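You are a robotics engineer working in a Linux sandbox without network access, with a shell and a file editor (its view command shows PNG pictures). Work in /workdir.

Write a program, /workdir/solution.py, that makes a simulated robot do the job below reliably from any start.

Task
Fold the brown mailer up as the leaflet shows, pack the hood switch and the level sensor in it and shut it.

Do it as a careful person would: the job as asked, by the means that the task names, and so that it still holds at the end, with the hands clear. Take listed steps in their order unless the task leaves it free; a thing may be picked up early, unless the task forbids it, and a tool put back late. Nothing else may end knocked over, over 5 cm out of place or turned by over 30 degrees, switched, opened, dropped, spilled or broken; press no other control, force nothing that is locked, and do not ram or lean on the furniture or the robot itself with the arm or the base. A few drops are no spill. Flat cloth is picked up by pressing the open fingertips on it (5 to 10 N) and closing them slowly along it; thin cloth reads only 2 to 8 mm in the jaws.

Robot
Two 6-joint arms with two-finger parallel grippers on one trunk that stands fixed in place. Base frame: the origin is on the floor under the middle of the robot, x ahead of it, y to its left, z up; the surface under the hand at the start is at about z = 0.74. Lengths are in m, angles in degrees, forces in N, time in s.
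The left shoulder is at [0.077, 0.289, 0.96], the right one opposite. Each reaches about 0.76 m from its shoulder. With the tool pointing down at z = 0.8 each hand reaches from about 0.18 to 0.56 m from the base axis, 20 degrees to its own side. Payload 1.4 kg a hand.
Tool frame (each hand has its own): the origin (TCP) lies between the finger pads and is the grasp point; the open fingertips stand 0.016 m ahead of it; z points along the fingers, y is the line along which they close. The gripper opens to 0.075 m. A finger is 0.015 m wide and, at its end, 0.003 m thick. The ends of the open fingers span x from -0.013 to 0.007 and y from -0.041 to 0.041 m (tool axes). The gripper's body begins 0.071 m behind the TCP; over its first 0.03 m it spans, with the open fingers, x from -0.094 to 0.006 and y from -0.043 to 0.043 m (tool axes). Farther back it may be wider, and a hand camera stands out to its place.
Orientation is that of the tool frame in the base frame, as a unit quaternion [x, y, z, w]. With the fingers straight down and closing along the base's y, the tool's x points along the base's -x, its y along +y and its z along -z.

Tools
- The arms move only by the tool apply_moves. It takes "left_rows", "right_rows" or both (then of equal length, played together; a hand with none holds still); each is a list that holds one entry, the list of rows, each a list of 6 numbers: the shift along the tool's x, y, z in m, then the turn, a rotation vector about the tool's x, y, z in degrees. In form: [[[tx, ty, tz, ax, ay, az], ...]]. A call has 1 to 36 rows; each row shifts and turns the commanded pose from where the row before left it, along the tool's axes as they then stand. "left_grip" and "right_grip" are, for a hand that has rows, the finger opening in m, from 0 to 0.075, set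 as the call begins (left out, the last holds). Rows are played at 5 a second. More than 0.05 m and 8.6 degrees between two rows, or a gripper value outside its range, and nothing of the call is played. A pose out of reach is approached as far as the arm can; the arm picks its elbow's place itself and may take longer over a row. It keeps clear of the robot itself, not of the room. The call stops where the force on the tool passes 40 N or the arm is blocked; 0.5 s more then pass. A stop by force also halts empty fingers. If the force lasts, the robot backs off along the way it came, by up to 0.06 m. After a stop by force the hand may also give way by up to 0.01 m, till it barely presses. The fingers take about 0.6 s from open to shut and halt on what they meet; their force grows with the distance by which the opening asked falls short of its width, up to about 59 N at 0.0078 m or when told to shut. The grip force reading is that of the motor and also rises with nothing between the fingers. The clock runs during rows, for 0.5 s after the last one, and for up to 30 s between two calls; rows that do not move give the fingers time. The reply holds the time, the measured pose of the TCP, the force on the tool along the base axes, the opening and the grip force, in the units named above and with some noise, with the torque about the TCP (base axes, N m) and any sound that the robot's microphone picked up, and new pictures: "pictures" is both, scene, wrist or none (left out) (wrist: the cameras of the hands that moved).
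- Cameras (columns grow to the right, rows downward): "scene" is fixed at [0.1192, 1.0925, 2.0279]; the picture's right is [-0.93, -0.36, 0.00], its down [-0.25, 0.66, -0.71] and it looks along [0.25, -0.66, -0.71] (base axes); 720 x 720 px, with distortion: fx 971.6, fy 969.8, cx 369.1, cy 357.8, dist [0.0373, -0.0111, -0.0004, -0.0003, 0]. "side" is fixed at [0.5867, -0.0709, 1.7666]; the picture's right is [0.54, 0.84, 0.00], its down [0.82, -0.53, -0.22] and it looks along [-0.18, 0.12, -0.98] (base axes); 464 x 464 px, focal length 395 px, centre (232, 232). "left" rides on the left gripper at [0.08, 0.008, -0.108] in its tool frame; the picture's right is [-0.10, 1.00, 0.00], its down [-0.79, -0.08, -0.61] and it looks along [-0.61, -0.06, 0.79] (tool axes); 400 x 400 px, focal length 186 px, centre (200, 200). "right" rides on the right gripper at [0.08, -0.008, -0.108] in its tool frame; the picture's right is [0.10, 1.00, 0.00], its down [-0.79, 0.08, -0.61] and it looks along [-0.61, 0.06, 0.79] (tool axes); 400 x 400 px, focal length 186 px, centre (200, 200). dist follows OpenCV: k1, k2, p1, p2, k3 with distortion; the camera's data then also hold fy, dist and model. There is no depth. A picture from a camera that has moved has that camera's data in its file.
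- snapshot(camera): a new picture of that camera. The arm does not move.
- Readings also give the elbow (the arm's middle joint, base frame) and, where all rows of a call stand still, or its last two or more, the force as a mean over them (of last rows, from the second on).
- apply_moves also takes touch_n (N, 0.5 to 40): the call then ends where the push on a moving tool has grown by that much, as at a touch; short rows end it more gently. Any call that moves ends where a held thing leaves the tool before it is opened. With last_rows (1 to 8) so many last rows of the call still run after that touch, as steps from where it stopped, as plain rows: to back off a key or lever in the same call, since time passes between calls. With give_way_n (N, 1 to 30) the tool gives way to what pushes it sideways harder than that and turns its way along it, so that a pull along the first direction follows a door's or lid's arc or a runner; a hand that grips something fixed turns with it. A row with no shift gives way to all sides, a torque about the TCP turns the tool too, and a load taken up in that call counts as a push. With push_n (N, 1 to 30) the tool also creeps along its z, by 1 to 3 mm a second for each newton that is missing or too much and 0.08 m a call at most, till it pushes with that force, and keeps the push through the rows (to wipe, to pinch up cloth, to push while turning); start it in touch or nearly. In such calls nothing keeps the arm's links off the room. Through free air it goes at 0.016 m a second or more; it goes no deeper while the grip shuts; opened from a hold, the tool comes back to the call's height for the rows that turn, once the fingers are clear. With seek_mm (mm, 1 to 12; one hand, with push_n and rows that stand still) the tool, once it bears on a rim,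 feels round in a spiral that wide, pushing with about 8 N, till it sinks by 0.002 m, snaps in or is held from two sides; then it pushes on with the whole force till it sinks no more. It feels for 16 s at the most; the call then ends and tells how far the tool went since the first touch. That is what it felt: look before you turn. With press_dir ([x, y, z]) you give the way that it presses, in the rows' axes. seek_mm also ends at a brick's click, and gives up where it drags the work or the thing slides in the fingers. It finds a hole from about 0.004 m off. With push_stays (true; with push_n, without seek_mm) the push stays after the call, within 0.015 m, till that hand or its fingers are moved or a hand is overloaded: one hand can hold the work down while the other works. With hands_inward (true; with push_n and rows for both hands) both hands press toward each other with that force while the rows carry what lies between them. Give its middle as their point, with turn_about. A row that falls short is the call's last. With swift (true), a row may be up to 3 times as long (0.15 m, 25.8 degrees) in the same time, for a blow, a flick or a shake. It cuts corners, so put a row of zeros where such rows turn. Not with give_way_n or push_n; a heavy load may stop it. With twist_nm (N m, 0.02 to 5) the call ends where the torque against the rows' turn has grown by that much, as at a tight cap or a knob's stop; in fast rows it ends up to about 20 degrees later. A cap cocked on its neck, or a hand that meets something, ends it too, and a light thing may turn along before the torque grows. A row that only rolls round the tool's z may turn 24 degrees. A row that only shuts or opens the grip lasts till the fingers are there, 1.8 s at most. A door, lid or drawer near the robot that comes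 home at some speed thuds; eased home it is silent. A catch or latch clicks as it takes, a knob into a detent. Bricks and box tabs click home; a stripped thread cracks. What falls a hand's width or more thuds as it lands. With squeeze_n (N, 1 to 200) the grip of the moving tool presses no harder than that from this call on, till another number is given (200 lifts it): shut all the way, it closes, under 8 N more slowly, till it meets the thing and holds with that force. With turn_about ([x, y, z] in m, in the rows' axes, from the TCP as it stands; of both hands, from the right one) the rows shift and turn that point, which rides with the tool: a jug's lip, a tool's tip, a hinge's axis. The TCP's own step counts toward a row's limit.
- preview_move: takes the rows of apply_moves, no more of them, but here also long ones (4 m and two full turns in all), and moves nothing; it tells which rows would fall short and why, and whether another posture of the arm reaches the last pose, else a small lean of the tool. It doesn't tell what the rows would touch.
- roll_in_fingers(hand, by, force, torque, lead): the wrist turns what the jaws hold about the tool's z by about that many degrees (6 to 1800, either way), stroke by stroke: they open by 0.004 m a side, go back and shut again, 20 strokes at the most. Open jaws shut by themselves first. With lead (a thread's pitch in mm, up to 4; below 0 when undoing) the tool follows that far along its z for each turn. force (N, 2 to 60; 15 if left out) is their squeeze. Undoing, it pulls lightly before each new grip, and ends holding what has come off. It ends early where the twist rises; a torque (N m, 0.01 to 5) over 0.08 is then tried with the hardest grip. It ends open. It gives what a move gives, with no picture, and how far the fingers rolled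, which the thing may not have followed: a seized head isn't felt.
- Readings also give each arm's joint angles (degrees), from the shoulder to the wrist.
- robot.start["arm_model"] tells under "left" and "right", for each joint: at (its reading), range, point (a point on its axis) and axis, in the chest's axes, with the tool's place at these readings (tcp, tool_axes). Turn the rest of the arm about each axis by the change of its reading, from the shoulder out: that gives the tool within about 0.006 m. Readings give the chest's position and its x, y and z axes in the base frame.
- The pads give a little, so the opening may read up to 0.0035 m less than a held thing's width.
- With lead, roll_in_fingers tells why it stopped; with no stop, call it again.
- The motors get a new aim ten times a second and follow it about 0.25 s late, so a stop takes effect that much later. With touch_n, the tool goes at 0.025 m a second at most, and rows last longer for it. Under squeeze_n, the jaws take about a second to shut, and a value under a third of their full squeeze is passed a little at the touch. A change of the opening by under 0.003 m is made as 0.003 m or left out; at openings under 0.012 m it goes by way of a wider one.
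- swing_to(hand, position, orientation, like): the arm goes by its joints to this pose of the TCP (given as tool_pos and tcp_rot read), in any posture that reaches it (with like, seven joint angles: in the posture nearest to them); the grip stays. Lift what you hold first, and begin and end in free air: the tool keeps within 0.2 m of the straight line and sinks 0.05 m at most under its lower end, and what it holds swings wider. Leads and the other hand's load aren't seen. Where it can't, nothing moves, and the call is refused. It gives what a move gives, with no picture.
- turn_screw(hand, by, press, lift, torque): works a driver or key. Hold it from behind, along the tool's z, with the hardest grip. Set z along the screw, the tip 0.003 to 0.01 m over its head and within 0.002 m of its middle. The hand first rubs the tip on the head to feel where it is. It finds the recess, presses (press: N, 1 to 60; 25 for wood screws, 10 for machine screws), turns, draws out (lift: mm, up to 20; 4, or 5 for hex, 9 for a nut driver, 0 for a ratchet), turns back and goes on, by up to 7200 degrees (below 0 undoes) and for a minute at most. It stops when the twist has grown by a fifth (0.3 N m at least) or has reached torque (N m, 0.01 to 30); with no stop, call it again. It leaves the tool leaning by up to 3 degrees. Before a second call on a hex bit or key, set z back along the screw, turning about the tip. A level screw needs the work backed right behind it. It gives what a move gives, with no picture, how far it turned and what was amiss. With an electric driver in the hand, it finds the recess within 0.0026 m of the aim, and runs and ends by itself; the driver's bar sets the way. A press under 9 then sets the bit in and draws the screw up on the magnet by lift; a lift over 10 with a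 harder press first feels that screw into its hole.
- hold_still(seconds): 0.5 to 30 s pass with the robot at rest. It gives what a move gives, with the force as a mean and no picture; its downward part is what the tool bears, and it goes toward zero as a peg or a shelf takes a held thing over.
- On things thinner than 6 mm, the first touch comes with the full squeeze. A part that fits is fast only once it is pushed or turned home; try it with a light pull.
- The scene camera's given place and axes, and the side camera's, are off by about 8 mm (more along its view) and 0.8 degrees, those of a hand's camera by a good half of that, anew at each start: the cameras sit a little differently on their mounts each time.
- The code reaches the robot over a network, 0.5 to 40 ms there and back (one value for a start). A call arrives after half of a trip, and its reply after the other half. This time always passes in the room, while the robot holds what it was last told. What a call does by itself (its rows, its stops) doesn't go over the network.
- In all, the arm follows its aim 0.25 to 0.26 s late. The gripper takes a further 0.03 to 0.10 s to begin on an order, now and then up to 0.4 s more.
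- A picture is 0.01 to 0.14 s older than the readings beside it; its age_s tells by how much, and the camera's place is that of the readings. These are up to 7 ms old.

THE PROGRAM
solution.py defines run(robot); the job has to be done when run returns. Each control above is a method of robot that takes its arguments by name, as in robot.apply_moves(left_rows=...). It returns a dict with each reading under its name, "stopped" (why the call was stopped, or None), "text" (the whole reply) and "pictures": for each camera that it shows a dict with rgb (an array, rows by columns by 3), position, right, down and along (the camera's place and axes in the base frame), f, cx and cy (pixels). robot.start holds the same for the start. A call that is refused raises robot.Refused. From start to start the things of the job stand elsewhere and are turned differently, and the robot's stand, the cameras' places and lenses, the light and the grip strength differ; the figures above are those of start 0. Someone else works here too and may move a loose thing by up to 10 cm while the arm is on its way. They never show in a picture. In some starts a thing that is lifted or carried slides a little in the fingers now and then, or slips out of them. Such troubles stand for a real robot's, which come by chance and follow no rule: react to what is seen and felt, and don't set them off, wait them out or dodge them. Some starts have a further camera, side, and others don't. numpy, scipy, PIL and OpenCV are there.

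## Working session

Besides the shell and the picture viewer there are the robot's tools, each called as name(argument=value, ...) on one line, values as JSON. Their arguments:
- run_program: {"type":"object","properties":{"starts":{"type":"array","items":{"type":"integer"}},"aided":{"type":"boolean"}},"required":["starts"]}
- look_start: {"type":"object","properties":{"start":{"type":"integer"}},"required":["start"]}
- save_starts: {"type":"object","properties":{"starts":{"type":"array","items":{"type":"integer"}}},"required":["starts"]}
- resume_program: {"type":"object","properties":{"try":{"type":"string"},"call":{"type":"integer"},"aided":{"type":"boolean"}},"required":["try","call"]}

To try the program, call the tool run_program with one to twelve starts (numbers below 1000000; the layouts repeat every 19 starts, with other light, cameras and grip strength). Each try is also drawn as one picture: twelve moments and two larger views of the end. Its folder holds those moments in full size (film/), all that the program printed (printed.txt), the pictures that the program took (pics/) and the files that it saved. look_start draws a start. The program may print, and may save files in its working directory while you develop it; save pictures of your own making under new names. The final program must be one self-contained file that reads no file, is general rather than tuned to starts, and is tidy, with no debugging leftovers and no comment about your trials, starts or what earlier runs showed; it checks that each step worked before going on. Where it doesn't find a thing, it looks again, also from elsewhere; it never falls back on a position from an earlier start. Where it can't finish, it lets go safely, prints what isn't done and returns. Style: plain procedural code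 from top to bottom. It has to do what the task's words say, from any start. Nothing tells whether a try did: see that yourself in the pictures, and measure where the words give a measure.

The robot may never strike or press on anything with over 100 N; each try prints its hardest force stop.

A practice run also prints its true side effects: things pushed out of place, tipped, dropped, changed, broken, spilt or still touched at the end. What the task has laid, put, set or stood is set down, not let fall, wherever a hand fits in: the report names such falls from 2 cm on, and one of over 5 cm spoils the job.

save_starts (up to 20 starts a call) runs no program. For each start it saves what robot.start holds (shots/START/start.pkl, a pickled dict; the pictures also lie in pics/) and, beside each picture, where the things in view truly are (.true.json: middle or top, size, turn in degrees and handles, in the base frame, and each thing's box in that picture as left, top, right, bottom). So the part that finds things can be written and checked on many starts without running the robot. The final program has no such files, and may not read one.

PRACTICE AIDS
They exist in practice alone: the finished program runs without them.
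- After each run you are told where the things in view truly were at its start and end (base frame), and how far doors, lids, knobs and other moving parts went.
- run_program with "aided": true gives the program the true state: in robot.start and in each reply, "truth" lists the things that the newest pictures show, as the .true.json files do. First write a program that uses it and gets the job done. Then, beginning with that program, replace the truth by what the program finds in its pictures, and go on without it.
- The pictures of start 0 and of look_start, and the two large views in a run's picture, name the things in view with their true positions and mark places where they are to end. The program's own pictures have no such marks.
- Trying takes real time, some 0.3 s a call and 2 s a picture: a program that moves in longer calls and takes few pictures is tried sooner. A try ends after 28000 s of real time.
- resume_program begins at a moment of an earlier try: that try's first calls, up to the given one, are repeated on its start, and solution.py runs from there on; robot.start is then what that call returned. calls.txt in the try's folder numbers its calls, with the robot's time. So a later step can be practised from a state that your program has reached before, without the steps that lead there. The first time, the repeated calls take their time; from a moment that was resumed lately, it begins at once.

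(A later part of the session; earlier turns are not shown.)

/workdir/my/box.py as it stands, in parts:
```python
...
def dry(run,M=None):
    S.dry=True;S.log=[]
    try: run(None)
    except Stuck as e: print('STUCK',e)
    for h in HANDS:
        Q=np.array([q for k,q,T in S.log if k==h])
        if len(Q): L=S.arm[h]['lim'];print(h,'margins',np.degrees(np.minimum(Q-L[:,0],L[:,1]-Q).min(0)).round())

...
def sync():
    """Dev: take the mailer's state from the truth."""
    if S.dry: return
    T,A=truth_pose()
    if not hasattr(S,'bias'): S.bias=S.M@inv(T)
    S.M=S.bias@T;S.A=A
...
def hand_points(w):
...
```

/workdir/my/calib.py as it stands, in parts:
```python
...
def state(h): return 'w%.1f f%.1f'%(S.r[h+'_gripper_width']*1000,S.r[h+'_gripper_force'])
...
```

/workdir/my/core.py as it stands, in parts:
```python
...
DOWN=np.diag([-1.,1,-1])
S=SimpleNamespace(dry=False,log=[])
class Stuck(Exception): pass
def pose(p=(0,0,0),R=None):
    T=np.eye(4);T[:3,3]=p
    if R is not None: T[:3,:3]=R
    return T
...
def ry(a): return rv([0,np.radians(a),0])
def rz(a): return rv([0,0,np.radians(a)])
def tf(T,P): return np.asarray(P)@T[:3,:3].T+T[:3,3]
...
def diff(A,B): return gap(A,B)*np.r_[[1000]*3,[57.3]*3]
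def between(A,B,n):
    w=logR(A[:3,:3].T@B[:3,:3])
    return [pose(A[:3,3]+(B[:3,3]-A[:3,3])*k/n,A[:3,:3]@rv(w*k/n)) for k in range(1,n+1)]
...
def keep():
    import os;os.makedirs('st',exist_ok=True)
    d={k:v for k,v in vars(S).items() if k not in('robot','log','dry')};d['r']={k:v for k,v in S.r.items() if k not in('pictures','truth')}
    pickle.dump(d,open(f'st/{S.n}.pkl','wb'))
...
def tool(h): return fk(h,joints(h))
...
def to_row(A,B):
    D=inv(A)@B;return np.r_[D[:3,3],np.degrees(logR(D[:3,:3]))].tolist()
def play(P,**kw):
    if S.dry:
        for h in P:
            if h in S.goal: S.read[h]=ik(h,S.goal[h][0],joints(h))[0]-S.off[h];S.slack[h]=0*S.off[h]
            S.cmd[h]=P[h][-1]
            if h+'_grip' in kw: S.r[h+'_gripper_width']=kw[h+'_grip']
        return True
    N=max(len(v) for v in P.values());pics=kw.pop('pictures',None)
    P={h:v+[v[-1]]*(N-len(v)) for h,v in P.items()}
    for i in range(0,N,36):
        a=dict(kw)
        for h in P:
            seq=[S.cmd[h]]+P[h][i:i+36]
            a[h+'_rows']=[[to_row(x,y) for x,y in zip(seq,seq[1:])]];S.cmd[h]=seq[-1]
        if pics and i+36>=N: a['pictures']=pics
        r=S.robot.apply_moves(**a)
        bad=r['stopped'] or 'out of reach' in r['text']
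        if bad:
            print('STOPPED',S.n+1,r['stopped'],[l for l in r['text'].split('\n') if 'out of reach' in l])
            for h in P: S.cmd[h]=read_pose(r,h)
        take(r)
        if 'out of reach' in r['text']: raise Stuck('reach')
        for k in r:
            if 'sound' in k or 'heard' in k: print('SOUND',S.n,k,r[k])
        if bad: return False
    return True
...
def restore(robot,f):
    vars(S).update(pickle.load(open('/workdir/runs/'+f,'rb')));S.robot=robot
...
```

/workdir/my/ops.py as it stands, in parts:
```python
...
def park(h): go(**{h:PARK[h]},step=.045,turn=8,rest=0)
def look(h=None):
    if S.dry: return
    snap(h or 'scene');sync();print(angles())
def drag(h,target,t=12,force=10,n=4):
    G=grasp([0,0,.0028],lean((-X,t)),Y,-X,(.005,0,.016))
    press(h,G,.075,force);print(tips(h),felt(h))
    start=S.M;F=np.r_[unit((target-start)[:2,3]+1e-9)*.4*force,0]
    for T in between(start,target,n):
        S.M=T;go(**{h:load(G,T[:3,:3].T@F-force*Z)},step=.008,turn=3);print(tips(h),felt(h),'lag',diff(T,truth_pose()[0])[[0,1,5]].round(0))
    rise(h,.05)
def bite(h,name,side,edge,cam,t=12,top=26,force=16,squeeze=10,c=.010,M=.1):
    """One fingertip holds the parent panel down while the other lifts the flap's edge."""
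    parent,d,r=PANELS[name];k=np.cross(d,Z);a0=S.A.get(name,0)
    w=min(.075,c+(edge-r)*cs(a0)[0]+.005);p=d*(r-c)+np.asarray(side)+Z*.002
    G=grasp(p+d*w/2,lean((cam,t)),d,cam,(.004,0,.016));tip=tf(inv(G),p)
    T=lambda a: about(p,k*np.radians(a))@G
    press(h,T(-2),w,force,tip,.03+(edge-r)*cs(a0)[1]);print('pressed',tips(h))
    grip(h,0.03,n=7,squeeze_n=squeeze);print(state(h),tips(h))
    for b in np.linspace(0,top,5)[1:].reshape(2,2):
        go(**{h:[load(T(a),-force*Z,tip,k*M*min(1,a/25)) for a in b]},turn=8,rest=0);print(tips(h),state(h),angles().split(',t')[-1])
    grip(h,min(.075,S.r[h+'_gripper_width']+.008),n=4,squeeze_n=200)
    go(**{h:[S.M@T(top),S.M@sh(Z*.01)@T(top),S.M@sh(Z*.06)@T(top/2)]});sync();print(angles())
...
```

resume_program(try="runs/006_start13", call=24, aided=true)

```text
start 13: the program ran to its end; ended at 108 s after 48 calls; force stops 0; side effects: none; picture: runs/020_start13/film.png
truly, at the start (base frame, m): brown mailer middle [0.34, -0.037, 0.741], turned -93.0 degrees; hood switch middle [0.396, 0.359, 0.748], turned -58.0 degrees; brown mailer inside top [0.344, -0.037, 0.743], turned -93.0 degrees; level sensor middle [0.442, -0.24, 0.748], turned -94.0 degrees; brown mailer right wall top middle [0.332, -0.184, 0.741], turned to -0.0 degrees (shut 90.0, open 0.0); brown mailer right outer wall middle [0.334, -0.153, 0.741], turned to -0.0 degrees (shut 90.0, open 0.0); brown mailer right inner wall middle [0.331, -0.214, 0.741], turned to -0.0 degrees (shut 90.0, open 0.0); brown mailer right back ear middle [0.409, -0.147, 0.741], turned to 0.0 degrees (shut 90.0, open 0.0); brown mailer right front ear middle [0.259, -0.139, 0.741], turned to -0.0 degrees (shut 90.0, open 0.0); brown mailer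 right lid wing middle [0.486, -0.142, 0.741], turned to 0.0 degrees (shut 90.0, open 0.0); brown mailer back wall middle [0.417, -0.041, 0.741], turned to -0.0 degrees (shut 90.0, open 0.0); brown mailer left front ear middle [0.271, 0.073, 0.741], turned to -0.0 degrees (shut 90.0, open 0.0); brown mailer front wall middle [0.264, -0.033, 0.741], turned to 0.0 degrees (shut 90.0, open 0.0); brown mailer left outer wall middle [0.346, 0.079, 0.741], turned to -0.0 degrees (shut 90.0, open 0.0); brown mailer left wall top middle [0.348, 0.11, 0.741], turned to -0.0 degrees (shut 90.0, open 0.0); brown mailer left inner wall middle [0.349, 0.139, 0.741], turned to -0.0 degrees (shut 90.0, open 0.0)
truly, at the end (base frame, m): brown mailer middle [0.346, -0.02, 0.742], turned -94.0 degrees; hood switch middle [0.396, 0.359, 0.748], turned -58.0 degrees; brown mailer inside top [0.35, -0.02, 0.743], turned -94.0 degrees; level sensor middle [0.442, -0.24, 0.748], turned -94.0 degrees; brown mailer back wall middle [0.422, -0.025, 0.742], turned to 0.0 degrees (shut 90.0, open 0.0); brown mailer front wall middle [0.27, -0.014, 0.742], turned to 0.1 degrees (shut 90.0, open 0.0); brown mailer right outer wall middle [0.337, -0.135, 0.742], turned to 0.1 degrees (shut 90.0, open 0.0); brown mailer right back ear middle [0.413, -0.131, 0.742], turned to 0.0 degrees (shut 90.0, open 0.0); brown mailer right front ear middle [0.263, -0.12, 0.742], turned to 0.0 degrees (shut 90.0, open 0.0); brown mailer right wall top middle [0.335, -0.166, 0.742], turned to -0.0 degrees (shut 90.0, open 0.0); brown mailer left outer wall middle [0.354, 0.096, 0.742], turned to 0.0 degrees (shut 90.0, open 0.0); brown mailer lid middle [0.497, -0.031, 0.742], turned to -0.0 degrees (shut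 90.0, open 0.0); brown mailer left back ear middle [0.428, 0.081, 0.742], turned to 0.1 degrees (shut 90.0, open 0.0); brown mailer left front ear middle [0.279, 0.092, 0.742], turned to 0.0 degrees (shut 90.0, open 0.0); brown mailer right inner wall middle [0.333, -0.196, 0.742], turned to -0.0 degrees (shut 90.0, open 0.0); brown mailer right lid wing middle [0.49, -0.127, 0.742], turned to 0.0 degrees (shut 90.0, open 0.0)
truly, parts that move: brown mailer right wall top turns from 90 (shut) to 0 (open) degrees: -0 at the start, -0 to -0 on the way, -0 at the end; brown mailer right outer wall turns from 90 (shut) to 0 (open) degrees: -0 at the start, -0 to 0.1 on the way, 0.1 at the end; brown mailer right inner wall turns from 90 (shut) to 0 (open) degrees: -0 at the start, -0 to -0 on the way, -0 at the end; brown mailer right back ear turns from 90 (shut) to 0 (open) degrees: 0 at the start, 0 to 0 on the way, 0 at the end; brown mailer right front ear turns from 90 (shut) to 0 (open) degrees: -0 at the start, -0 to -0 on the way, 0 at the end; brown mailer right lid wing turns from 90 (shut) to 0 (open) degrees: 0 at the start, 0 to 0 on the way, 0 at the end; brown mailer back wall turns from 90 (shut) to 0 (open) degrees: -0 at the start, -0 to -0 on the way, 0 at the end; brown mailer left front ear turns from 90 (shut) to 0 (open) degrees: -0 at the start, -0 to -0 on the way, 0 at the end
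0 0 0 8 0.008 hand [ 2.3 47.8  0.3] blank [ 1.  42.6 -1.2] F[ 6.  -9.2  4.5] M[0.07 0.12 0.13]
0 25 0 8 0.008 hand [  0.5 -40.5   0.9] blank [  0.9 -35.4   1.2] F[-2.6 10.9 10.6] M[ 0.06  0.   -0.12]
0 0 25 8 0.008 hand [ 4.7 49.8  0.4] blank [ 3.3 44.6 -1. ] F[ 4.9 -7.4  3.3] M[0.03 0.12 0.07]
0.075 0 0 8 0.008 hand [  0.5 -51.9   0.5] blank [ -0.9 -39.4   0.4] F[-5.6 11.4  8.8] M[-0.1   0.03 -0.14]
0.075 0 0 8 0.003 hand [ 1.2 52.9 -0.5] blank [ 0.8 44.5  0.5] F[ 4.7 -8.8  5.3] M[-0.15  0.14  0.1 ]
0.075 0 0 18 0.008 hand [ -0.2 -51.   -0.2] blank [  0.8 -40.4  -0.6] F[-4.4 15.3 20. ] M[-0.02  0.1  -0.07]
0.075 25 0 8 0.008 hand [ 2.5 49.8  0.2] blank [ 2.5 37.3 -1.5] F[ 1.3 -8.9  5.1] M[0.09 0.07 0.21]
0.075 0 0 8 0.025 hand [ -2.8 -53.5   0.1] blank [ -2.6 -36.3   1.1] F[-5.3 11.5  9.4] M[-0.06 -0.02 -0.24]
```

```bash
cd /workdir; python - <<'EOF'
s=open('my/ops.py').read()
a=s.index('def drag');b=s.index('def bite')
s=s[:a]+'''def drag(target,force=8,gain=1.1):
    start=S.M;e=gap(target,start);end=pose(start[:3,3]+gain*e[:3],rv(gain*e[3:])@start[:3,:3])
    u=np.clip((.33-(start[0,3]+end[0,3])/2)/start[0,0],-.075,.075);u=np.sign(u)*.075 if abs(u)>.035 else 0
    R={h:rz(-20*SIDE[h])@ry(-15)@DOWN for h in HANDS};tip=np.array([.005,0,.016])
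    def spot(h,M,dz=0): return pose(tf(M,[u,.1*SIDE[h],.0028+dz])-R[h]@tip,R[h])
    def bear(h,M,F): return spot(h,M,-.001),np.r_[F,np.cross(R[h]@tip,F)]
    go(**{h:spot(h,start,.04) for h in HANDS},left_grip=0,right_grip=0,step=.04,turn=8,rest=0,squeeze_n=200)
    go(**{h:spot(h,start,.003) for h in HANDS},step=.012)
    go(**{h:[bear(h,start,-2*Z),bear(h,start,-force*Z)] for h in HANDS},step=.002)
    far={h:(spot(h,end)-spot(h,start))[:3,3] for h in HANDS};n=int(max(map(np.linalg.norm,far.values()))/.006)+1
    way={h:[] for h in HANDS}
    for A,B in zip([start]+between(start,end,n),between(start,end,n)):
        for h in HANDS:
            d=(spot(h,B)-spot(h,A))[:3,3];way[h].append(bear(h,B,.4*force*d/max(np.linalg.norm(d),.001)-force*Z))
    go(**way,step=.05)
    go(**{h:[tool(h),sh(Z*.05)@tool(h)] for h in HANDS},step=.03)
    if S.dry: S.M=target
'''+s[b:]
open('my/ops.py','w').write(s)
EOF
cat > solution.py <<'EOF'
import sys; sys.path.insert(0,'/workdir/my')
from ops import *
def run(robot):
    restore(robot,'006_start13/state_24.pkl');S.A={};sync()
    h='left'
    drag(pose([.32,.06,.74],rz(15)));park('right');look(h)
    bite(h,'left wing',X*.161,.1235,-X,top=32);look(h)
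if __name__=='__main__': dry(run)
EOF
python solution.py | tail -2
```

```text
left margins [133.  56.  34.  20.  56.  78.]
right margins [129.  79.  47.  24.  82.  95.]
```

resume_program(try="runs/006_start13", call=24, aided=true)

```text
start 13: the program crashed; ended at 42 s after 4 calls; force stops 0; side effects: returns box right side is still touched; returns box left side is still touched; picture: runs/021_start13/film.png
truly, at the start (base frame, m): brown mailer middle [0.34, -0.037, 0.741], turned -93.0 degrees; hood switch middle [0.396, 0.359, 0.748], turned -58.0 degrees; brown mailer inside top [0.344, -0.037, 0.743], turned -93.0 degrees; level sensor middle [0.442, -0.24, 0.748], turned -94.0 degrees; brown mailer right wall top middle [0.332, -0.184, 0.741], turned to -0.0 degrees (shut 90.0, open 0.0); brown mailer right outer wall middle [0.334, -0.153, 0.741], turned to -0.0 degrees (shut 90.0, open 0.0); brown mailer right inner wall middle [0.331, -0.214, 0.741], turned to -0.0 degrees (shut 90.0, open 0.0); brown mailer right back ear middle [0.409, -0.147, 0.741], turned to 0.0 degrees (shut 90.0, open 0.0); brown mailer right front ear middle [0.259, -0.139, 0.741], turned to -0.0 degrees (shut 90.0, open 0.0); brown mailer right lid wing middle [0.486, -0.142, 0.741], turned to 0.0 degrees (shut 90.0, open 0.0); brown mailer back wall middle [0.417, -0.041, 0.741], turned to -0.0 degrees (shut 90.0, open 0.0); brown mailer left front ear middle [0.271, 0.073, 0.741], turned to -0.0 degrees (shut 90.0, open 0.0); brown mailer front wall middle [0.264, -0.033, 0.741], turned to 0.0 degrees (shut 90.0, open 0.0); brown mailer left outer wall middle [0.346, 0.079, 0.741], turned to -0.0 degrees (shut 90.0, open 0.0); brown mailer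 left wall top middle [0.348, 0.11, 0.741], turned to -0.0 degrees (shut 90.0, open 0.0); brown mailer left inner wall middle [0.349, 0.139, 0.741], turned to -0.0 degrees (shut 90.0, open 0.0)
truly, at the end (base frame, m): brown mailer middle [0.327, 0.04, 0.741], turned -80.0 degrees; hood switch middle [0.396, 0.359, 0.748], turned -58.0 degrees; brown mailer inside top [0.331, 0.04, 0.743], turned -80.0 degrees; level sensor middle [0.442, -0.24, 0.748], turned -94.0 degrees; brown mailer left outer wall middle [0.306, 0.154, 0.741], turned to -0.0 degrees (shut 90.0, open 0.0); brown mailer right outer wall middle [0.347, -0.075, 0.741], turned to -0.0 degrees (shut 90.0, open 0.0); brown mailer left wall top middle [0.301, 0.184, 0.741], turned to 0.0 degrees (shut 90.0, open 0.0); brown mailer right wall top middle [0.353, -0.105, 0.742], turned to 0.0 degrees (shut 90.0, open 0.0); brown mailer left inner wall middle [0.295, 0.214, 0.742], turned to 0.0 degrees (shut 90.0, open 0.0); brown mailer left front ear middle [0.234, 0.131, 0.742], turned to 0.0 degrees (shut 90.0, open 0.0); brown mailer right back ear middle [0.419, -0.052, 0.742], turned to 0.0 degrees (shut 90.0, open 0.0); brown mailer right front ear middle [0.272, -0.078, 0.742], turned to 0.0 degrees (shut 90.0, open 0.0); brown mailer left back ear middle [0.382, 0.157, 0.742], turned to 0.0 degrees (shut 90.0, open 0.0); brown mailer right inner wall middle [0.358, -0.134, 0.742], turned to 0.0 degrees (shut 90.0, open 0.0); brown mailer back wall middle [0.402, 0.053, 0.742], turned to 0.0 degrees (shut 90.0, open 0.0); brown mailer front wall middle [0.252, 0.026, 0.742], turned to 0.0 degrees (shut 90.0, open 0.0)
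truly, parts that move: brown mailer right wall top turns from 90 (shut) to 0 (open) degrees: -0 at the start, -0 to -0 on the way, 0 at the end; brown mailer right outer wall turns from 90 (shut) to 0 (open) degrees: -0 at the start, -0 to -0 on the way, -0 at the end; brown mailer right inner wall turns from 90 (shut) to 0 (open) degrees: -0 at the start, -0 to -0 on the way, 0 at the end; brown mailer right back ear turns from 90 (shut) to 0 (open) degrees: 0 at the start, 0 to 0 on the way, 0 at the end; brown mailer right front ear turns from 90 (shut) to 0 (open) degrees: -0 at the start, -0 to -0 on the way, 0 at the end; brown mailer right lid wing turns from 90 (shut) to 0 (open) degrees: 0 at the start, 0 to 0 on the way, 0 at the end; brown mailer back wall turns from 90 (shut) to 0 (open) degrees: -0 at the start, -0 to -0 on the way, 0 at the end; brown mailer left front ear turns from 90 (shut) to 0 (open) degrees: -0 at the start, -0 to -0 on the way, 0 at the end
STOPPED 28 None ["left hand out of reach, approached as far as the arm can: row 18 (row 18: the arm would meet the robot's body; short by 0.004 m and 0.0 degrees)"]
Traceback (most recent call last):
  File "solution.py", line 6, in run
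    drag(pose([.32,.06,.74],rz(15)));park('right');look(h)
    ~~~~^^^^^^^^^^^^^^^^^^^^^^^^^^^^
  File "/workdir/my/ops.py", line 36, in drag
    go(**way,step=.05)
    ~~^^^^^^^^^^^^^^^^
  File "/workdir/my/core.py", line 133, in go
    return play({h:v+[v[-1]]*rest for h,v in P.items()},**kw)
  File "/workdir/my/core.py", line 108, in play
    if 'out of reach' in r['text']: raise Stuck('reach')
                                    ^^^^^^^^^^^^^^^^^^^^
core.Stuck: reach
```

```bash
cd /workdir; python - <<'EOF'
s=open('my/ops.py').read()
s=s.replace("rz(-20*SIDE[h])@ry(-15)","rz(-60*SIDE[h])@ry(-15)")
open('my/ops.py','w').write(s)
s=open('my/core.py').read()
s=s.replace("""        for h in P:
            if h in S.goal: S.read""","""        for h in P:
            S.cmds+=[(h,T,kw.get(h+'_grip',S.r[h+'_gripper_width'])) for T in P[h]]
            if h in S.goal: S.read""")
s=s.replace("S=SimpleNamespace(dry=False,log=[])","S=SimpleNamespace(dry=False,log=[],cmds=[])").replace("('robot','log','dry')","('robot','log','dry','cmds')")
open('my/core.py','w').write(s)
s=open('my/box.py').read()
s=s.replace("""np.minimum(Q-L[:,0],L[:,1]-Q).min(0)).round())""","""np.minimum(Q-L[:,0],L[:,1]-Q).min(0)).round(),'shelf',round(min(shelf(T,w) for k,T,w in S.cmds if k==h)*1000))""")
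s+='''def shelf(T,w):
    P=tf(T,hand_points(w));return np.maximum(P[:,0]-.165,np.maximum(P[:,2]-.86,.79-P[:,2])).min()
'''
open('my/box.py','w').write(s)
EOF
python solution.py | tail -2
```

```text
left margins [133.  56.  35.  20.  56.  78.] shelf 25
right margins [129.  79.  48.  24.  81.  89.] shelf 59
```

resume_program(try="runs/006_start13", call=24, aided=true)

```text
start 13: the program crashed; ended at 65 s after 14 calls; force stops 0; side effects: returns box lid is still touched; picture: runs/022_start13/film.png
truly, at the start (base frame, m): brown mailer middle [0.34, -0.037, 0.741], turned -93.0 degrees; hood switch middle [0.396, 0.359, 0.748], turned -58.0 degrees; brown mailer inside top [0.344, -0.037, 0.743], turned -93.0 degrees; level sensor middle [0.442, -0.24, 0.748], turned -94.0 degrees; brown mailer right wall top middle [0.332, -0.184, 0.741], turned to -0.0 degrees (shut 90.0, open 0.0); brown mailer right outer wall middle [0.334, -0.153, 0.741], turned to -0.0 degrees (shut 90.0, open 0.0); brown mailer right inner wall middle [0.331, -0.214, 0.741], turned to -0.0 degrees (shut 90.0, open 0.0); brown mailer right back ear middle [0.409, -0.147, 0.741], turned to 0.0 degrees (shut 90.0, open 0.0); brown mailer right front ear middle [0.259, -0.139, 0.741], turned to -0.0 degrees (shut 90.0, open 0.0); brown mailer right lid wing middle [0.486, -0.142, 0.741], turned to 0.0 degrees (shut 90.0, open 0.0); brown mailer back wall middle [0.417, -0.041, 0.741], turned to -0.0 degrees (shut 90.0, open 0.0); brown mailer left front ear middle [0.271, 0.073, 0.741], turned to -0.0 degrees (shut 90.0, open 0.0); brown mailer front wall middle [0.264, -0.033, 0.741], turned to 0.0 degrees (shut 90.0, open 0.0); brown mailer left outer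 wall middle [0.346, 0.079, 0.741], turned to -0.0 degrees (shut 90.0, open 0.0); brown mailer left wall top middle [0.348, 0.11, 0.741], turned to -0.0 degrees (shut 90.0, open 0.0); brown mailer left inner wall middle [0.349, 0.139, 0.741], turned to -0.0 degrees (shut 90.0, open 0.0)
truly, at the end (base frame, m): brown mailer middle [0.324, 0.061, 0.742], turned -77.0 degrees; hood switch middle [0.396, 0.359, 0.748], turned -58.0 degrees; brown mailer inside top [0.328, 0.062, 0.743], turned -77.0 degrees; level sensor middle [0.442, -0.24, 0.748], turned -94.0 degrees; brown mailer left lid wing middle [0.451, 0.188, 0.746], turned to 14.5 degrees (shut 90.0, open 0.0); brown mailer lid middle [0.472, 0.094, 0.741], turned to 0.0 degrees (shut 90.0, open 0.0); brown mailer left back ear middle [0.374, 0.181, 0.742], turned to 0.1 degrees (shut 90.0, open 0.0); brown mailer tuck flap middle [0.541, 0.11, 0.742], turned to 0.1 degrees (shut 90.0, open 0.0); brown mailer back wall middle [0.399, 0.078, 0.742], turned to -0.0 degrees (shut 90.0, open 0.0); brown mailer left outer wall middle [0.299, 0.174, 0.742], turned to 0.0 degrees (shut 90.0, open 0.0); brown mailer left wall top middle [0.292, 0.204, 0.742], turned to 0.1 degrees (shut 90.0, open 0.0); brown mailer right lid wing middle [0.493, 0.0, 0.742], turned to 0.0 degrees (shut 90.0, open 0.0); brown mailer left inner wall middle [0.285, 0.234, 0.742], turned to -0.0 degrees (shut 90.0, open 0.0); brown mailer right back ear middle [0.42, -0.026, 0.742], turned to 0.0 degrees (shut 90.0, open 0.0); mailer leaflet middle [0.7, 0.161, 0.873], turned -87.0 degrees; brown mailer left front ear middle [0.228, 0.148, 0.742], turned to 0.0 degrees (shut 90.0, open 0.0)
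truly, parts that move: brown mailer right wall top turns from 90 (shut) to 0 (open) degrees: -0 at the start, -0 to -0 on the way, 0 at the end; brown mailer right outer wall turns from 90 (shut) to 0 (open) degrees: -0 at the start, -0 to -0 on the way, -0 at the end; brown mailer right inner wall turns from 90 (shut) to 0 (open) degrees: -0 at the start, -0 to -0 on the way, 0 at the end; brown mailer right back ear turns from 90 (shut) to 0 (open) degrees: 0 at the start, 0 to 0 on the way, 0 at the end; brown mailer right front ear turns from 90 (shut) to 0 (open) degrees: -0 at the start, -0 to -0 on the way, 0 at the end; brown mailer right lid wing turns from 90 (shut) to 0 (open) degrees: 0 at the start, 0 to 0 on the way, 0 at the end; brown mailer back wall turns from 90 (shut) to 0 (open) degrees: -0 at the start, -0 to -0 on the way, -0 at the end; brown mailer left front ear turns from 90 (shut) to 0 (open) degrees: -0 at the start, -0 to -0 on the way, 0 at the end
#31 M[324, 62, 742],-77.0,t0 
pressed [159.9  68.1  -1.2] [159.9 129.3  -3.1]
w56.9 f13.9 [160.5  68.4  -0.7] [160.5 125.3  -2.8]
[160.4  68.4   0.5] [160.6 121.8  15.5] w55.4 f6.6 0 lw=23
[160.1  75.2   2.3] [160.  103.6  20.1] w33.5 f0.1 0 lw=14
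STOPPED 38 None ["left hand out of reach, approached as far as the arm can: row 1 (row 1: the arm can't take that pose from this posture; short by 0.0 m and 4.0 degrees)"]
Traceback (most recent call last):
  File "solution.py", line 7, in run
    bite(h,'left wing',X*.161,.1235,-X,top=32);look(h)
    ~~~~^^^^^^^^^^^^^^^^^^^^^^^^^^^^^^^^^^^^^^
  File "/workdir/my/ops.py", line 49, in bite
    grip(h,min(.075,S.r[h+'_gripper_width']+.008),n=4,squeeze_n=200)
    ~~~~^^^^^^^^^^^^^^^^^^^^^^^^^^^^^^^^^^^^^^^^^^^^^^^^^^^^^^^^^^^^
  File "/workdir/my/core.py", line 135, in grip
    def grip(h,w,n=3,**kw): return play({h:[S.cmd[h]]*n},**{h+'_grip':w},**kw)
                                   ~~~~^^^^^^^^^^^^^^^^^^^^^^^^^^^^^^^^^^^^^^^
  File "/workdir/my/core.py", line 109, in play
    if 'out of reach' in r['text']: raise Stuck('reach')
                                    ^^^^^^^^^^^^^^^^^^^^
core.Stuck: reach
```

```bash
cd /workdir; python - <<'EOF'
import sys; sys.path.insert(0,'my')
from ops import *
for n in(35,36,37,38):
    restore(None,'022_start13/st/%d.pkl'%n);h='left'
    print(n,np.degrees(S.read[h]).round(1),np.degrees(S.read[h]+S.lag[h]).round(1),diff(S.cmd[h],tool(h)).round(1))
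print(np.degrees(S.arm[h]['lim']).round())
restore(None,'022_start13/st/37.pkl');print(S.r['text'][:1500])
EOF
tail -5 runs/022_start13/calls.txt | cut -c1-200
```

```text
35 [15.2 43.5 97.3 27.2 95.9 25.7] [ 15.5  49.4 100.5  28.4 100.3  24.4] [-47.2  25.2 -46.8   9.3   8.2  -3.2]
36 [ 21.9  51.5  80.7  46.2 111.5  30.7] [ 22.3  57.2  82.2  45.9 112.2  32.3] [-26.4   8.2 -40.3   5.    4.8  -1.2]
37 [ 27.3  64.8  59.3  66.7 124.3  38.1] [ 27.4  70.   60.6  62.8 121.4  40.3] [-12.3  -4.8 -45.4   0.    1.7  -0.1]
38 [ 27.3  64.8  58.7  68.2 125.6  37.9] [ 27.3  64.8  58.7  68.2 125.6  37.9] [ 2.6 -1.1  4.5  1.7 -0.7 -2.4]
[[-148.  173.]
 [ -88.  118.]
 [   2.  175.]
 [ -88.   88.]
 [   2.  178.]
 [-118.  118.]]
time_s: 63.5
left_tool_pos: [0.4649, 0.171, 0.7686]
left_tcp_rot: [-0.062, 0.95, 0.296, 0.083]
left_contact_force: [-2.2, 1.6, 14.8]
left_moment: [-0.19, 0.19, -0.06]
left_gripper_width: 0.0335
left_gripper_force: 0.1
left_joint angles: [27.3, 64.9, 0.0, 59.2, 66.8, 124.3, 38.1]
left_elbow: [0.2899, 0.1811, 1.0721]
right_tool_pos: [0.302, -0.3553, 0.9297]
right_tcp_rot: [0.011, 1.0, 0.009, 0.004]
right_contact_force: [-7.0, 2.7, -1.7]
right_moment: [0.08, -0.15, -0.05]
right_gripper_width: 0.0
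right_gripper_force: 38.6
right_joint angles: [-11.8, 5.1, 0.0, 110.7, 63.8, 89.0, -10.4]
right_elbow: [0.1031, -0.309, 1.2229]
left joints allow a turn about the tool's z of: [160.0, -70.0]
chest position: [-0.0001, -0.0002, 0.96]
chest axes: [[1.0, 0.0, 0.0002], [0.0, 1.0, 0.0001], [-0.0002, -0.0001, 1.0]]
34 53.4 s apply_moves
35 60.1 s apply_moves
36 61.4 s apply_moves
37 63.5 s apply_moves
38 65.3 s apply_moves
```

```bash
cd /workdir; cat > solution.py <<'EOF'
import sys; sys.path.insert(0,'/workdir/my')
from ops import *
def prev(h,P):
    seq=[S.cmd[h]]+P
    return S.robot.preview_move(**{h+'_rows':[[to_row(a,b) for a,b in zip(seq,seq[1:])]]})['text'][:260]
def run(robot):
    restore(robot,'022_start13/st/37.pkl');h='left'
    print(prev(h,[S.cmd[h]]))
    q=S.read[h]+S.lag[h]
    for j in range(6):
        for s in(-1,1):
            print(j,s,prev(h,[fk(h,q+np.eye(6)[j]*np.radians(4*k*s)) for k in range(1,7)]))
    r=robot.apply_moves(left_rows=[[[0]*6]*2]);print(r['text'][-400:])
    r=robot.apply_moves(left_rows=[[[0]*6]*4],left_grip=.042,squeeze_n=200);print(r['text'][-400:])
EOF
```

```text
(no output)
```

resume_program(try="runs/022_start13", call=37)

```text
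start 13: the program ran to its end; ended at 66 s after 15 calls; force stops 0; side effects: returns box lid is still touched; picture: runs/023_start13/film.png
truly, at the start (base frame, m): brown mailer middle [0.34, -0.037, 0.741], turned -93.0 degrees; hood switch middle [0.396, 0.359, 0.748], turned -58.0 degrees; brown mailer inside top [0.344, -0.037, 0.743], turned -93.0 degrees; level sensor middle [0.442, -0.24, 0.748], turned -94.0 degrees; brown mailer right wall top middle [0.332, -0.184, 0.741], turned to -0.0 degrees (shut 90.0, open 0.0); brown mailer right outer wall middle [0.334, -0.153, 0.741], turned to -0.0 degrees (shut 90.0, open 0.0); brown mailer right inner wall middle [0.331, -0.214, 0.741], turned to -0.0 degrees (shut 90.0, open 0.0); brown mailer right back ear middle [0.409, -0.147, 0.741], turned to 0.0 degrees (shut 90.0, open 0.0); brown mailer right front ear middle [0.259, -0.139, 0.741], turned to -0.0 degrees (shut 90.0, open 0.0); brown mailer right lid wing middle [0.486, -0.142, 0.741], turned to 0.0 degrees (shut 90.0, open 0.0); brown mailer back wall middle [0.417, -0.041, 0.741], turned to -0.0 degrees (shut 90.0, open 0.0); brown mailer left front ear middle [0.271, 0.073, 0.741], turned to -0.0 degrees (shut 90.0, open 0.0); brown mailer front wall middle [0.264, -0.033, 0.741], turned to 0.0 degrees (shut 90.0, open 0.0); brown mailer left outer wall middle [0.346, 0.079, 0.741], turned to -0.0 degrees (shut 90.0, open 0.0); brown mailer left wall top middle [0.348, 0.11, 0.741], turned to -0.0 degrees (shut 90.0, open 0.0); brown mailer left inner wall middle [0.349, 0.139, 0.741], turned to -0.0 degrees (shut 90.0, open 0.0)
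truly, at the end (base frame, m): brown mailer middle [0.324, 0.061, 0.742], turned -77.0 degrees; hood switch middle [0.396, 0.359, 0.748], turned -58.0 degrees; brown mailer inside top [0.328, 0.062, 0.743], turned -77.0 degrees; level sensor middle [0.442, -0.24, 0.748], turned -94.0 degrees; brown mailer left lid wing middle [0.451, 0.188, 0.746], turned to 14.5 degrees (shut 90.0, open 0.0); brown mailer lid middle [0.472, 0.094, 0.741], turned to 0.0 degrees (shut 90.0, open 0.0); brown mailer left back ear middle [0.374, 0.181, 0.742], turned to 0.1 degrees (shut 90.0, open 0.0); brown mailer tuck flap middle [0.541, 0.11, 0.742], turned to 0.1 degrees (shut 90.0, open 0.0); brown mailer back wall middle [0.399, 0.078, 0.742], turned to -0.0 degrees (shut 90.0, open 0.0); brown mailer left outer wall middle [0.299, 0.174, 0.742], turned to 0.0 degrees (shut 90.0, open 0.0); brown mailer left wall top middle [0.292, 0.204, 0.742], turned to 0.1 degrees (shut 90.0, open 0.0); brown mailer right lid wing middle [0.493, 0.0, 0.742], turned to 0.0 degrees (shut 90.0, open 0.0); brown mailer left inner wall middle [0.285, 0.234, 0.742], turned to -0.0 degrees (shut 90.0, open 0.0); brown mailer right back ear middle [0.42, -0.026, 0.742], turned to 0.0 degrees (shut 90.0, open 0.0); mailer leaflet middle [0.7, 0.161, 0.873], turned -87.0 degrees; brown mailer left front ear middle [0.228, 0.148, 0.742], turned to 0.0 degrees (shut 90.0, open 0.0)
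truly, parts that move: brown mailer right wall top turns from 90 (shut) to 0 (open) degrees: -0 at the start, -0 to -0 on the way, 0 at the end; brown mailer right outer wall turns from 90 (shut) to 0 (open) degrees: -0 at the start, -0 to -0 on the way, -0 at the end; brown mailer right inner wall turns from 90 (shut) to 0 (open) degrees: -0 at the start, -0 to -0 on the way, 0 at the end; brown mailer right back ear turns from 90 (shut) to 0 (open) degrees: 0 at the start, 0 to 0 on the way, 0 at the end; brown mailer right front ear turns from 90 (shut) to 0 (open) degrees: -0 at the start, -0 to -0 on the way, 0 at the end; brown mailer right lid wing turns from 90 (shut) to 0 (open) degrees: 0 at the start, 0 to 0 on the way, 0 at the end; brown mailer back wall turns from 90 (shut) to 0 (open) degrees: -0 at the start, -0 to -0 on the way, -0 at the end; brown mailer left front ear turns from 90 (shut) to 0 (open) degrees: -0 at the start, -0 to -0 on the way, 0 at the end
every row is in reach
0 -1 every row is in reach
0 1 every row is in reach
1 -1 every row is in reach
1 1 every row is in reach
2 -1 every row is in reach
2 1 every row is in reach
3 -1 every row is in reach
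3 1 every row is in reach
4 -1 every row is in reach
4 1 every row is in reach
5 -1 every row is in reach
5 1 every row is in reach
mean force: [-5.81, 2.53, -1.76]
right_moment: [0.09, -0.1, -0.1]
right_gripper_width: 0.0
right_gripper_force: 38.1
right_joint angles: [-11.8, 5.1, 0.0, 110.7, 63.8, 89.0, -10.4]
right_elbow: [0.1028, -0.309, 1.2231]
left joints allow a turn about the tool's z of: [160.0, -70.0]
chest position: [-0.0002, -0.0002, 0.96]
chest axes: [[1.0, 0.0, 0.0002], [0.0, 1.0, 0.0001], [-0.0002, -0.0001, 1.0]]
ight_mean force: [-5.98, 2.49, -1.76]
right_moment: [0.04, -0.12, -0.06]
right_gripper_width: 0.0
right_gripper_force: 38.3
right_joint angles: [-11.8, 5.1, 0.0, 110.7, 63.8, 89.0, -10.4]
right_elbow: [0.1028, -0.309, 1.2231]
left joints allow a turn about the tool's z of: [160.0, -80.0]
chest position: [-0.0001, -0.0001, 0.96]
chest axes: [[1.0, 0.0, 0.0001], [0.0, 1.0, 0.0], [-0.0001, 0.0, 1.0]]
```

```bash
cd /workdir; python - <<'EOF'
import sys; sys.path.insert(0,'my')
from ops import *
restore(None,'022_start13/st/38.pkl');print(S.r['text'][:700])
EOF
cat > solution.py <<'EOF'
import sys; sys.path.insert(0,'/workdir/my')
from ops import *
def run(robot):
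    restore(robot,'022_start13/st/37.pkl');h='left'
    row=to_row(S.cmd[h],S.cmd[h]);print(row)
    for k in range(3):
        r=robot.apply_moves(left_rows=[[row]*4],left_grip=.0415,squeeze_n=200);print([l for l in r['text'].split('\n') if 'reach' in l or 'time' in l or 'left_joint' in l])
EOF
```

```text
time_s: 65.3
left_tool_pos: [0.4646, 0.1757, 0.7741]
left_tcp_rot: [-0.057, 0.946, 0.309, 0.082]
left_contact_force: [-0.6, -0.9, 3.8]
left_mean force: [0.07, -0.25, 2.75]
left_moment: [-0.2, -0.05, 0.07]
left_gripper_width: 0.041
left_gripper_force: 0.1
left_joint angles: [27.3, 64.6, 0.0, 59.0, 68.0, 125.6, 37.9]
left_elbow: [0.29, 0.181, 1.073]
left hand out of reach, approached as far as the arm can: row 1 (row 1: the arm can't take that pose from this posture; short by 0.0 m and 4.0 degrees)
right_tool_pos: [0.3019, -0.3553, 0.9297]
right_tcp_rot: [0.011, 1.0, 0.009, 0.004]
right_contact_force: [-5.3, 3.0, -1.7]
right_mean force: [-5.71, 2.78, -1.86]
right_moment: [0.07, -0.12, -0.1]
ri
```

resume_program(try="runs/022_start13", call=37)

```text
start 13: the program ran to its end; ended at 68 s after 3 calls; force stops 0; side effects: returns box lid is still touched; picture: runs/024_start13/film.png
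truly, at the start (base frame, m): brown mailer middle [0.34, -0.037, 0.741], turned -93.0 degrees; hood switch middle [0.396, 0.359, 0.748], turned -58.0 degrees; brown mailer inside top [0.344, -0.037, 0.743], turned -93.0 degrees; level sensor middle [0.442, -0.24, 0.748], turned -94.0 degrees; brown mailer right wall top middle [0.332, -0.184, 0.741], turned to -0.0 degrees (shut 90.0, open 0.0); brown mailer right outer wall middle [0.334, -0.153, 0.741], turned to -0.0 degrees (shut 90.0, open 0.0); brown mailer right inner wall middle [0.331, -0.214, 0.741], turned to -0.0 degrees (shut 90.0, open 0.0); brown mailer right back ear middle [0.409, -0.147, 0.741], turned to 0.0 degrees (shut 90.0, open 0.0); brown mailer right front ear middle [0.259, -0.139, 0.741], turned to -0.0 degrees (shut 90.0, open 0.0); brown mailer right lid wing middle [0.486, -0.142, 0.741], turned to 0.0 degrees (shut 90.0, open 0.0); brown mailer back wall middle [0.417, -0.041, 0.741], turned to -0.0 degrees (shut 90.0, open 0.0); brown mailer left front ear middle [0.271, 0.073, 0.741], turned to -0.0 degrees (shut 90.0, open 0.0); brown mailer front wall middle [0.264, -0.033, 0.741], turned to 0.0 degrees (shut 90.0, open 0.0); brown mailer left outer wall middle [0.346, 0.079, 0.741], turned to -0.0 degrees (shut 90.0, open 0.0); brown mailer left wall top middle [0.348, 0.11, 0.741], turned to -0.0 degrees (shut 90.0, open 0.0); brown mailer left inner wall middle [0.349, 0.139, 0.741], turned to -0.0 degrees (shut 90.0, open 0.0)
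truly, at the end (base frame, m): brown mailer middle [0.324, 0.061, 0.742], turned -77.0 degrees; hood switch middle [0.396, 0.359, 0.748], turned -58.0 degrees; brown mailer inside top [0.328, 0.062, 0.743], turned -77.0 degrees; level sensor middle [0.442, -0.24, 0.748], turned -94.0 degrees; brown mailer left lid wing middle [0.451, 0.188, 0.746], turned to 14.5 degrees (shut 90.0, open 0.0); brown mailer lid middle [0.472, 0.094, 0.741], turned to 0.0 degrees (shut 90.0, open 0.0); brown mailer left back ear middle [0.374, 0.181, 0.742], turned to 0.1 degrees (shut 90.0, open 0.0); brown mailer tuck flap middle [0.541, 0.11, 0.742], turned to 0.1 degrees (shut 90.0, open 0.0); brown mailer back wall middle [0.399, 0.078, 0.742], turned to -0.0 degrees (shut 90.0, open 0.0); brown mailer left outer wall middle [0.299, 0.174, 0.742], turned to 0.0 degrees (shut 90.0, open 0.0); brown mailer left wall top middle [0.292, 0.204, 0.742], turned to 0.1 degrees (shut 90.0, open 0.0); brown mailer right lid wing middle [0.493, 0.0, 0.742], turned to 0.0 degrees (shut 90.0, open 0.0); brown mailer left inner wall middle [0.285, 0.234, 0.742], turned to -0.0 degrees (shut 90.0, open 0.0); brown mailer right back ear middle [0.42, -0.026, 0.742], turned to 0.0 degrees (shut 90.0, open 0.0); mailer leaflet middle [0.7, 0.161, 0.873], turned -87.0 degrees; brown mailer left front ear middle [0.228, 0.148, 0.742], turned to 0.0 degrees (shut 90.0, open 0.0)
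truly, parts that move: brown mailer right wall top turns from 90 (shut) to 0 (open) degrees: -0 at the start, -0 to -0 on the way, -0 at the end; brown mailer right outer wall turns from 90 (shut) to 0 (open) degrees: -0 at the start, -0 to -0 on the way, -0 at the end; brown mailer right inner wall turns from 90 (shut) to 0 (open) degrees: -0 at the start, -0 to -0 on the way, -0 at the end; brown mailer right back ear turns from 90 (shut) to 0 (open) degrees: 0 at the start, 0 to 0 on the way, 0 at the end; brown mailer right front ear turns from 90 (shut) to 0 (open) degrees: -0 at the start, -0 to -0 on the way, -0 at the end; brown mailer right lid wing turns from 90 (shut) to 0 (open) degrees: 0 at the start, 0 to 0 on the way, 0 at the end; brown mailer back wall turns from 90 (shut) to 0 (open) degrees: -0 at the start, -0 to -0 on the way, -0 at the end; brown mailer left front ear turns from 90 (shut) to 0 (open) degrees: -0 at the start, -0 to -0 on the way, 0 at the end
[0.0, 0.0, 0.0, 0.0, 0.0, 0.0]
['time_s: 65.3', 'left_joint angles: [27.3, 64.6, 0.0, 59.0, 68.0, 125.6, 37.9]', "left hand out of reach, approached as far as the arm can: row 1 (row 1: the arm can't take that pose from this posture; short by 0.0 m and 4.0 degrees)"]
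['time_s: 66.6', 'left_joint angles: [27.3, 64.6, 0.0, 59.0, 68.0, 125.6, 37.9]']
['time_s: 67.9', 'left_joint angles: [27.3, 64.6, 0.0, 59.0, 68.0, 125.6, 37.9]']
```

```bash
cd /workdir; tail -4 runs/023_start13/calls.txt; cat > solution.py <<'EOF'
import sys; sys.path.insert(0,'/workdir/my')
from ops import *
def run(robot):
    restore(robot,'022_start13/st/37.pkl');h='left'
    row=[0]*6
    for kw in({},dict(squeeze_n=200),dict(left_grip=.0415)):
        r=robot.apply_moves(left_rows=[[row]*4],**kw);print([l for l in r['text'].split('\n') if 'reach' in l or 'time' in l or 'left_joint' in l or 'left_mean' in l])
EOF
```

```text
49 63.6 s preview_move
50 63.6 s preview_move
51 64.5 s apply_moves
52 66.3 s apply_moves
```

resume_program(try="runs/022_start13", call=37)

```text
start 13: the program ran to its end; ended at 68 s after 3 calls; force stops 0; side effects: returns box lid is still touched; picture: runs/025_start13/film.png
truly, at the start (base frame, m): brown mailer middle [0.34, -0.037, 0.741], turned -93.0 degrees; hood switch middle [0.396, 0.359, 0.748], turned -58.0 degrees; brown mailer inside top [0.344, -0.037, 0.743], turned -93.0 degrees; level sensor middle [0.442, -0.24, 0.748], turned -94.0 degrees; brown mailer right wall top middle [0.332, -0.184, 0.741], turned to -0.0 degrees (shut 90.0, open 0.0); brown mailer right outer wall middle [0.334, -0.153, 0.741], turned to -0.0 degrees (shut 90.0, open 0.0); brown mailer right inner wall middle [0.331, -0.214, 0.741], turned to -0.0 degrees (shut 90.0, open 0.0); brown mailer right back ear middle [0.409, -0.147, 0.741], turned to 0.0 degrees (shut 90.0, open 0.0); brown mailer right front ear middle [0.259, -0.139, 0.741], turned to -0.0 degrees (shut 90.0, open 0.0); brown mailer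 right lid wing middle [0.486, -0.142, 0.741], turned to 0.0 degrees (shut 90.0, open 0.0); brown mailer back wall middle [0.417, -0.041, 0.741], turned to -0.0 degrees (shut 90.0, open 0.0); brown mailer left front ear middle [0.271, 0.073, 0.741], turned to -0.0 degrees (shut 90.0, open 0.0); brown mailer front wall middle [0.264, -0.033, 0.741], turned to 0.0 degrees (shut 90.0, open 0.0); brown mailer left outer wall middle [0.346, 0.079, 0.741], turned to -0.0 degrees (shut 90.0, open 0.0); brown mailer left wall top middle [0.348, 0.11, 0.741], turned to -0.0 degrees (shut 90.0, open 0.0); brown mailer left inner wall middle [0.349, 0.139, 0.741], turned to -0.0 degrees (shut 90.0, open 0.0)
truly, at the end (base frame, m): brown mailer middle [0.324, 0.061, 0.742], turned -77.0 degrees; hood switch middle [0.396, 0.359, 0.748], turned -58.0 degrees; brown mailer inside top [0.328, 0.062, 0.743], turned -77.0 degrees; level sensor middle [0.442, -0.24, 0.748], turned -94.0 degrees; brown mailer left lid wing middle [0.451, 0.188, 0.746], turned to 14.5 degrees (shut 90.0, open 0.0); brown mailer lid middle [0.472, 0.094, 0.741], turned to 0.0 degrees (shut 90.0, open 0.0); brown mailer left back ear middle [0.374, 0.181, 0.742], turned to 0.1 degrees (shut 90.0, open 0.0); brown mailer tuck flap middle [0.541, 0.11, 0.742], turned to 0.1 degrees (shut 90.0, open 0.0); brown mailer back wall middle [0.399, 0.078, 0.742], turned to -0.0 degrees (shut 90.0, open 0.0); brown mailer left outer wall middle [0.299, 0.174, 0.742], turned to 0.0 degrees (shut 90.0, open 0.0); brown mailer left wall top middle [0.292, 0.204, 0.742], turned to 0.1 degrees (shut 90.0, open 0.0); brown mailer right lid wing middle [0.493, 0.0, 0.742], turned to 0.0 degrees (shut 90.0, open 0.0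); brown mailer left inner wall middle [0.285, 0.234, 0.742], turned to -0.0 degrees (shut 90.0, open 0.0); brown mailer right back ear middle [0.42, -0.026, 0.742], turned to 0.0 degrees (shut 90.0, open 0.0); mailer leaflet middle [0.7, 0.161, 0.873], turned -87.0 degrees; brown mailer left front ear middle [0.228, 0.148, 0.742], turned to 0.0 degrees (shut 90.0, open 0.0)
truly, parts that move: brown mailer right wall top turns from 90 (shut) to 0 (open) degrees: -0 at the start, -0 to -0 on the way, -0 at the end; brown mailer right outer wall turns from 90 (shut) to 0 (open) degrees: -0 at the start, -0 to -0 on the way, -0 at the end; brown mailer right inner wall turns from 90 (shut) to 0 (open) degrees: -0 at the start, -0 to -0 on the way, -0 at the end; brown mailer right back ear turns from 90 (shut) to 0 (open) degrees: 0 at the start, 0 to 0 on the way, 0 at the end; brown mailer right front ear turns from 90 (shut) to 0 (open) degrees: -0 at the start, -0 to -0 on the way, -0 at the end; brown mailer right lid wing turns from 90 (shut) to 0 (open) degrees: 0 at the start, 0 to 0 on the way, 0 at the end; brown mailer back wall turns from 90 (shut) to 0 (open) degrees: -0 at the start, -0 to -0 on the way, -0 at the end; brown mailer left front ear turns from 90 (shut) to 0 (open) degrees: -0 at the start, -0 to -0 on the way, 0 at the end
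['time_s: 64.8', 'left_mean force: [-6.61, 3.94, 15.18]', 'left_joint angles: [27.3, 65.0, 0.0, 59.1, 66.7, 124.2, 38.2]']
['time_s: 66.2', 'left_mean force: [-6.42, 4.19, 15.01]', 'left_joint angles: [27.3, 65.0, 0.0, 59.1, 66.7, 124.2, 38.2]']
['time_s: 67.9', 'left_mean force: [0.21, -0.28, 2.36]', 'left_joint angles: [27.3, 64.6, 0.0, 59.0, 68.0, 125.6, 37.9]', "left hand out of reach, approached as far as the arm can: row 1 (row 1: the arm can't take that pose from this posture; short by 0.0 m and 4.0 degrees)"]
```

```bash
cd /workdir; python - <<'EOF'
import sys; sys.path.insert(0,'my')
from ops import *
h='left'
for r,ns in(('018',range(34,41)),('010',range(36,47)),('012',range(33,41))):
  for n in ns:
    try: restore(None,r+'_start13/st/%d.pkl'%n)
    except Exception: continue
    print(r,n,S.r['time_s'],state(h),'lag',np.degrees(S.lag[h]).round(1),'goal err',diff(tool(h),S.goal[h][0]).round(1),S.r[h+'_contact_force'][2])
EOF
```

```text
018 34 47.1 w61.9 f0.0 lag [ 0.1  6.6  2.2 -0.7  2.4 -0.8] goal err [-1.5  2.6 -1.2  0.3  0.8 -0.7] 18.0
018 35 53.8 w54.7 f12.5 lag [ 0.1  6.4  2.6 -0.8  2.9 -1. ] goal err [-1.8  0.9 -1.6 -0.1  1.1 -0.6] 18.7
018 36 55.0 w54.0 f7.3 lag [0.5 6.9 1.5 0.7 1.7 2. ] goal err [-2.1 -1.  -2.3 -0.6  1.  -0.7] 17.9
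018 37 56.4 w47.5 f5.7 lag [ 0.2  5.6  3.6 -3.5 -2.5  2.5] goal err [-3.4  0.1 -3.1  0.9  1.  -0.5] 17.6
018 38 58.1 w54.7 f0.1 lag [ 0.2  5.7  3.2 -3.7 -4.2  2.4] goal err [-2.7  4.2 -1.1  2.6  0.4 -0.6] 17.3
018 39 61.0 w55.4 f0.1 lag [-0.2 -1.1 -1.1  0.1 -1.1 -0.8] goal err [ 0.6  3.4  1.4 -0.2 -0.5  0.2] -0.9
018 40 61.0 w55.4 f0.1 lag [-0.2 -1.1 -1.1  0.1 -1.1 -0.8] goal err [ 0.6  3.4  1.4 -0.2 -0.5  0.2] -0.9
012 33 52.7 w46.1 f0.1 lag [-0.1  5.2  1.8 -2.7  4.8 -1.4] goal err [-1.4  3.5 -2.   0.7  1.5  0.4] 18.8
012 34 54.0 w46.1 f0.0 lag [ 0.1  5.2  1.  -5.8  6.3 -2.9] goal err [-0.5  3.8 -3.9  0.8  1.6  1.3] 18.8
012 35 55.3 w45.7 f0.0 lag [ 0.   4.9  0.8 -9.9  6.7 -4. ] goal err [-0.9  3.7 -4.6  1.3  1.8  1.4] 18.0
012 36 55.3 w45.7 f0.0 lag [ 0.   4.9  0.8 -9.9  6.7 -4. ] goal err [-0.9  3.7 -4.6  1.3  1.8  1.4] 18.0
012 37 55.3 w45.7 f0.0 lag [ 0.   4.9  0.8 -9.9  6.7 -4. ] goal err [-0.9  3.7 -4.6  1.3  1.8  1.4] 18.0
012 38 57.5 w73.1 f0.0 lag [ -0.1   5.    1.3 -13.1   8.4  -3.9] goal err [-7.5  3.   6.3  1.6  4.7  2.1] 20.2
012 39 59.6 w74.9 f0.2 lag [ 0.4 -2.   0.7 -0.9  1.   0.9] goal err [ 0.8 -0.7 -0.7 -0.1 -0.5 -0.2] -3.3
012 40 62.0 w74.9 f0.1 lag [ 0.2 -1.8  1.2 -1.4  1.   0.7] goal err [-1.  -2.1  0.2  0.   0.  -0. ] -1.0
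```

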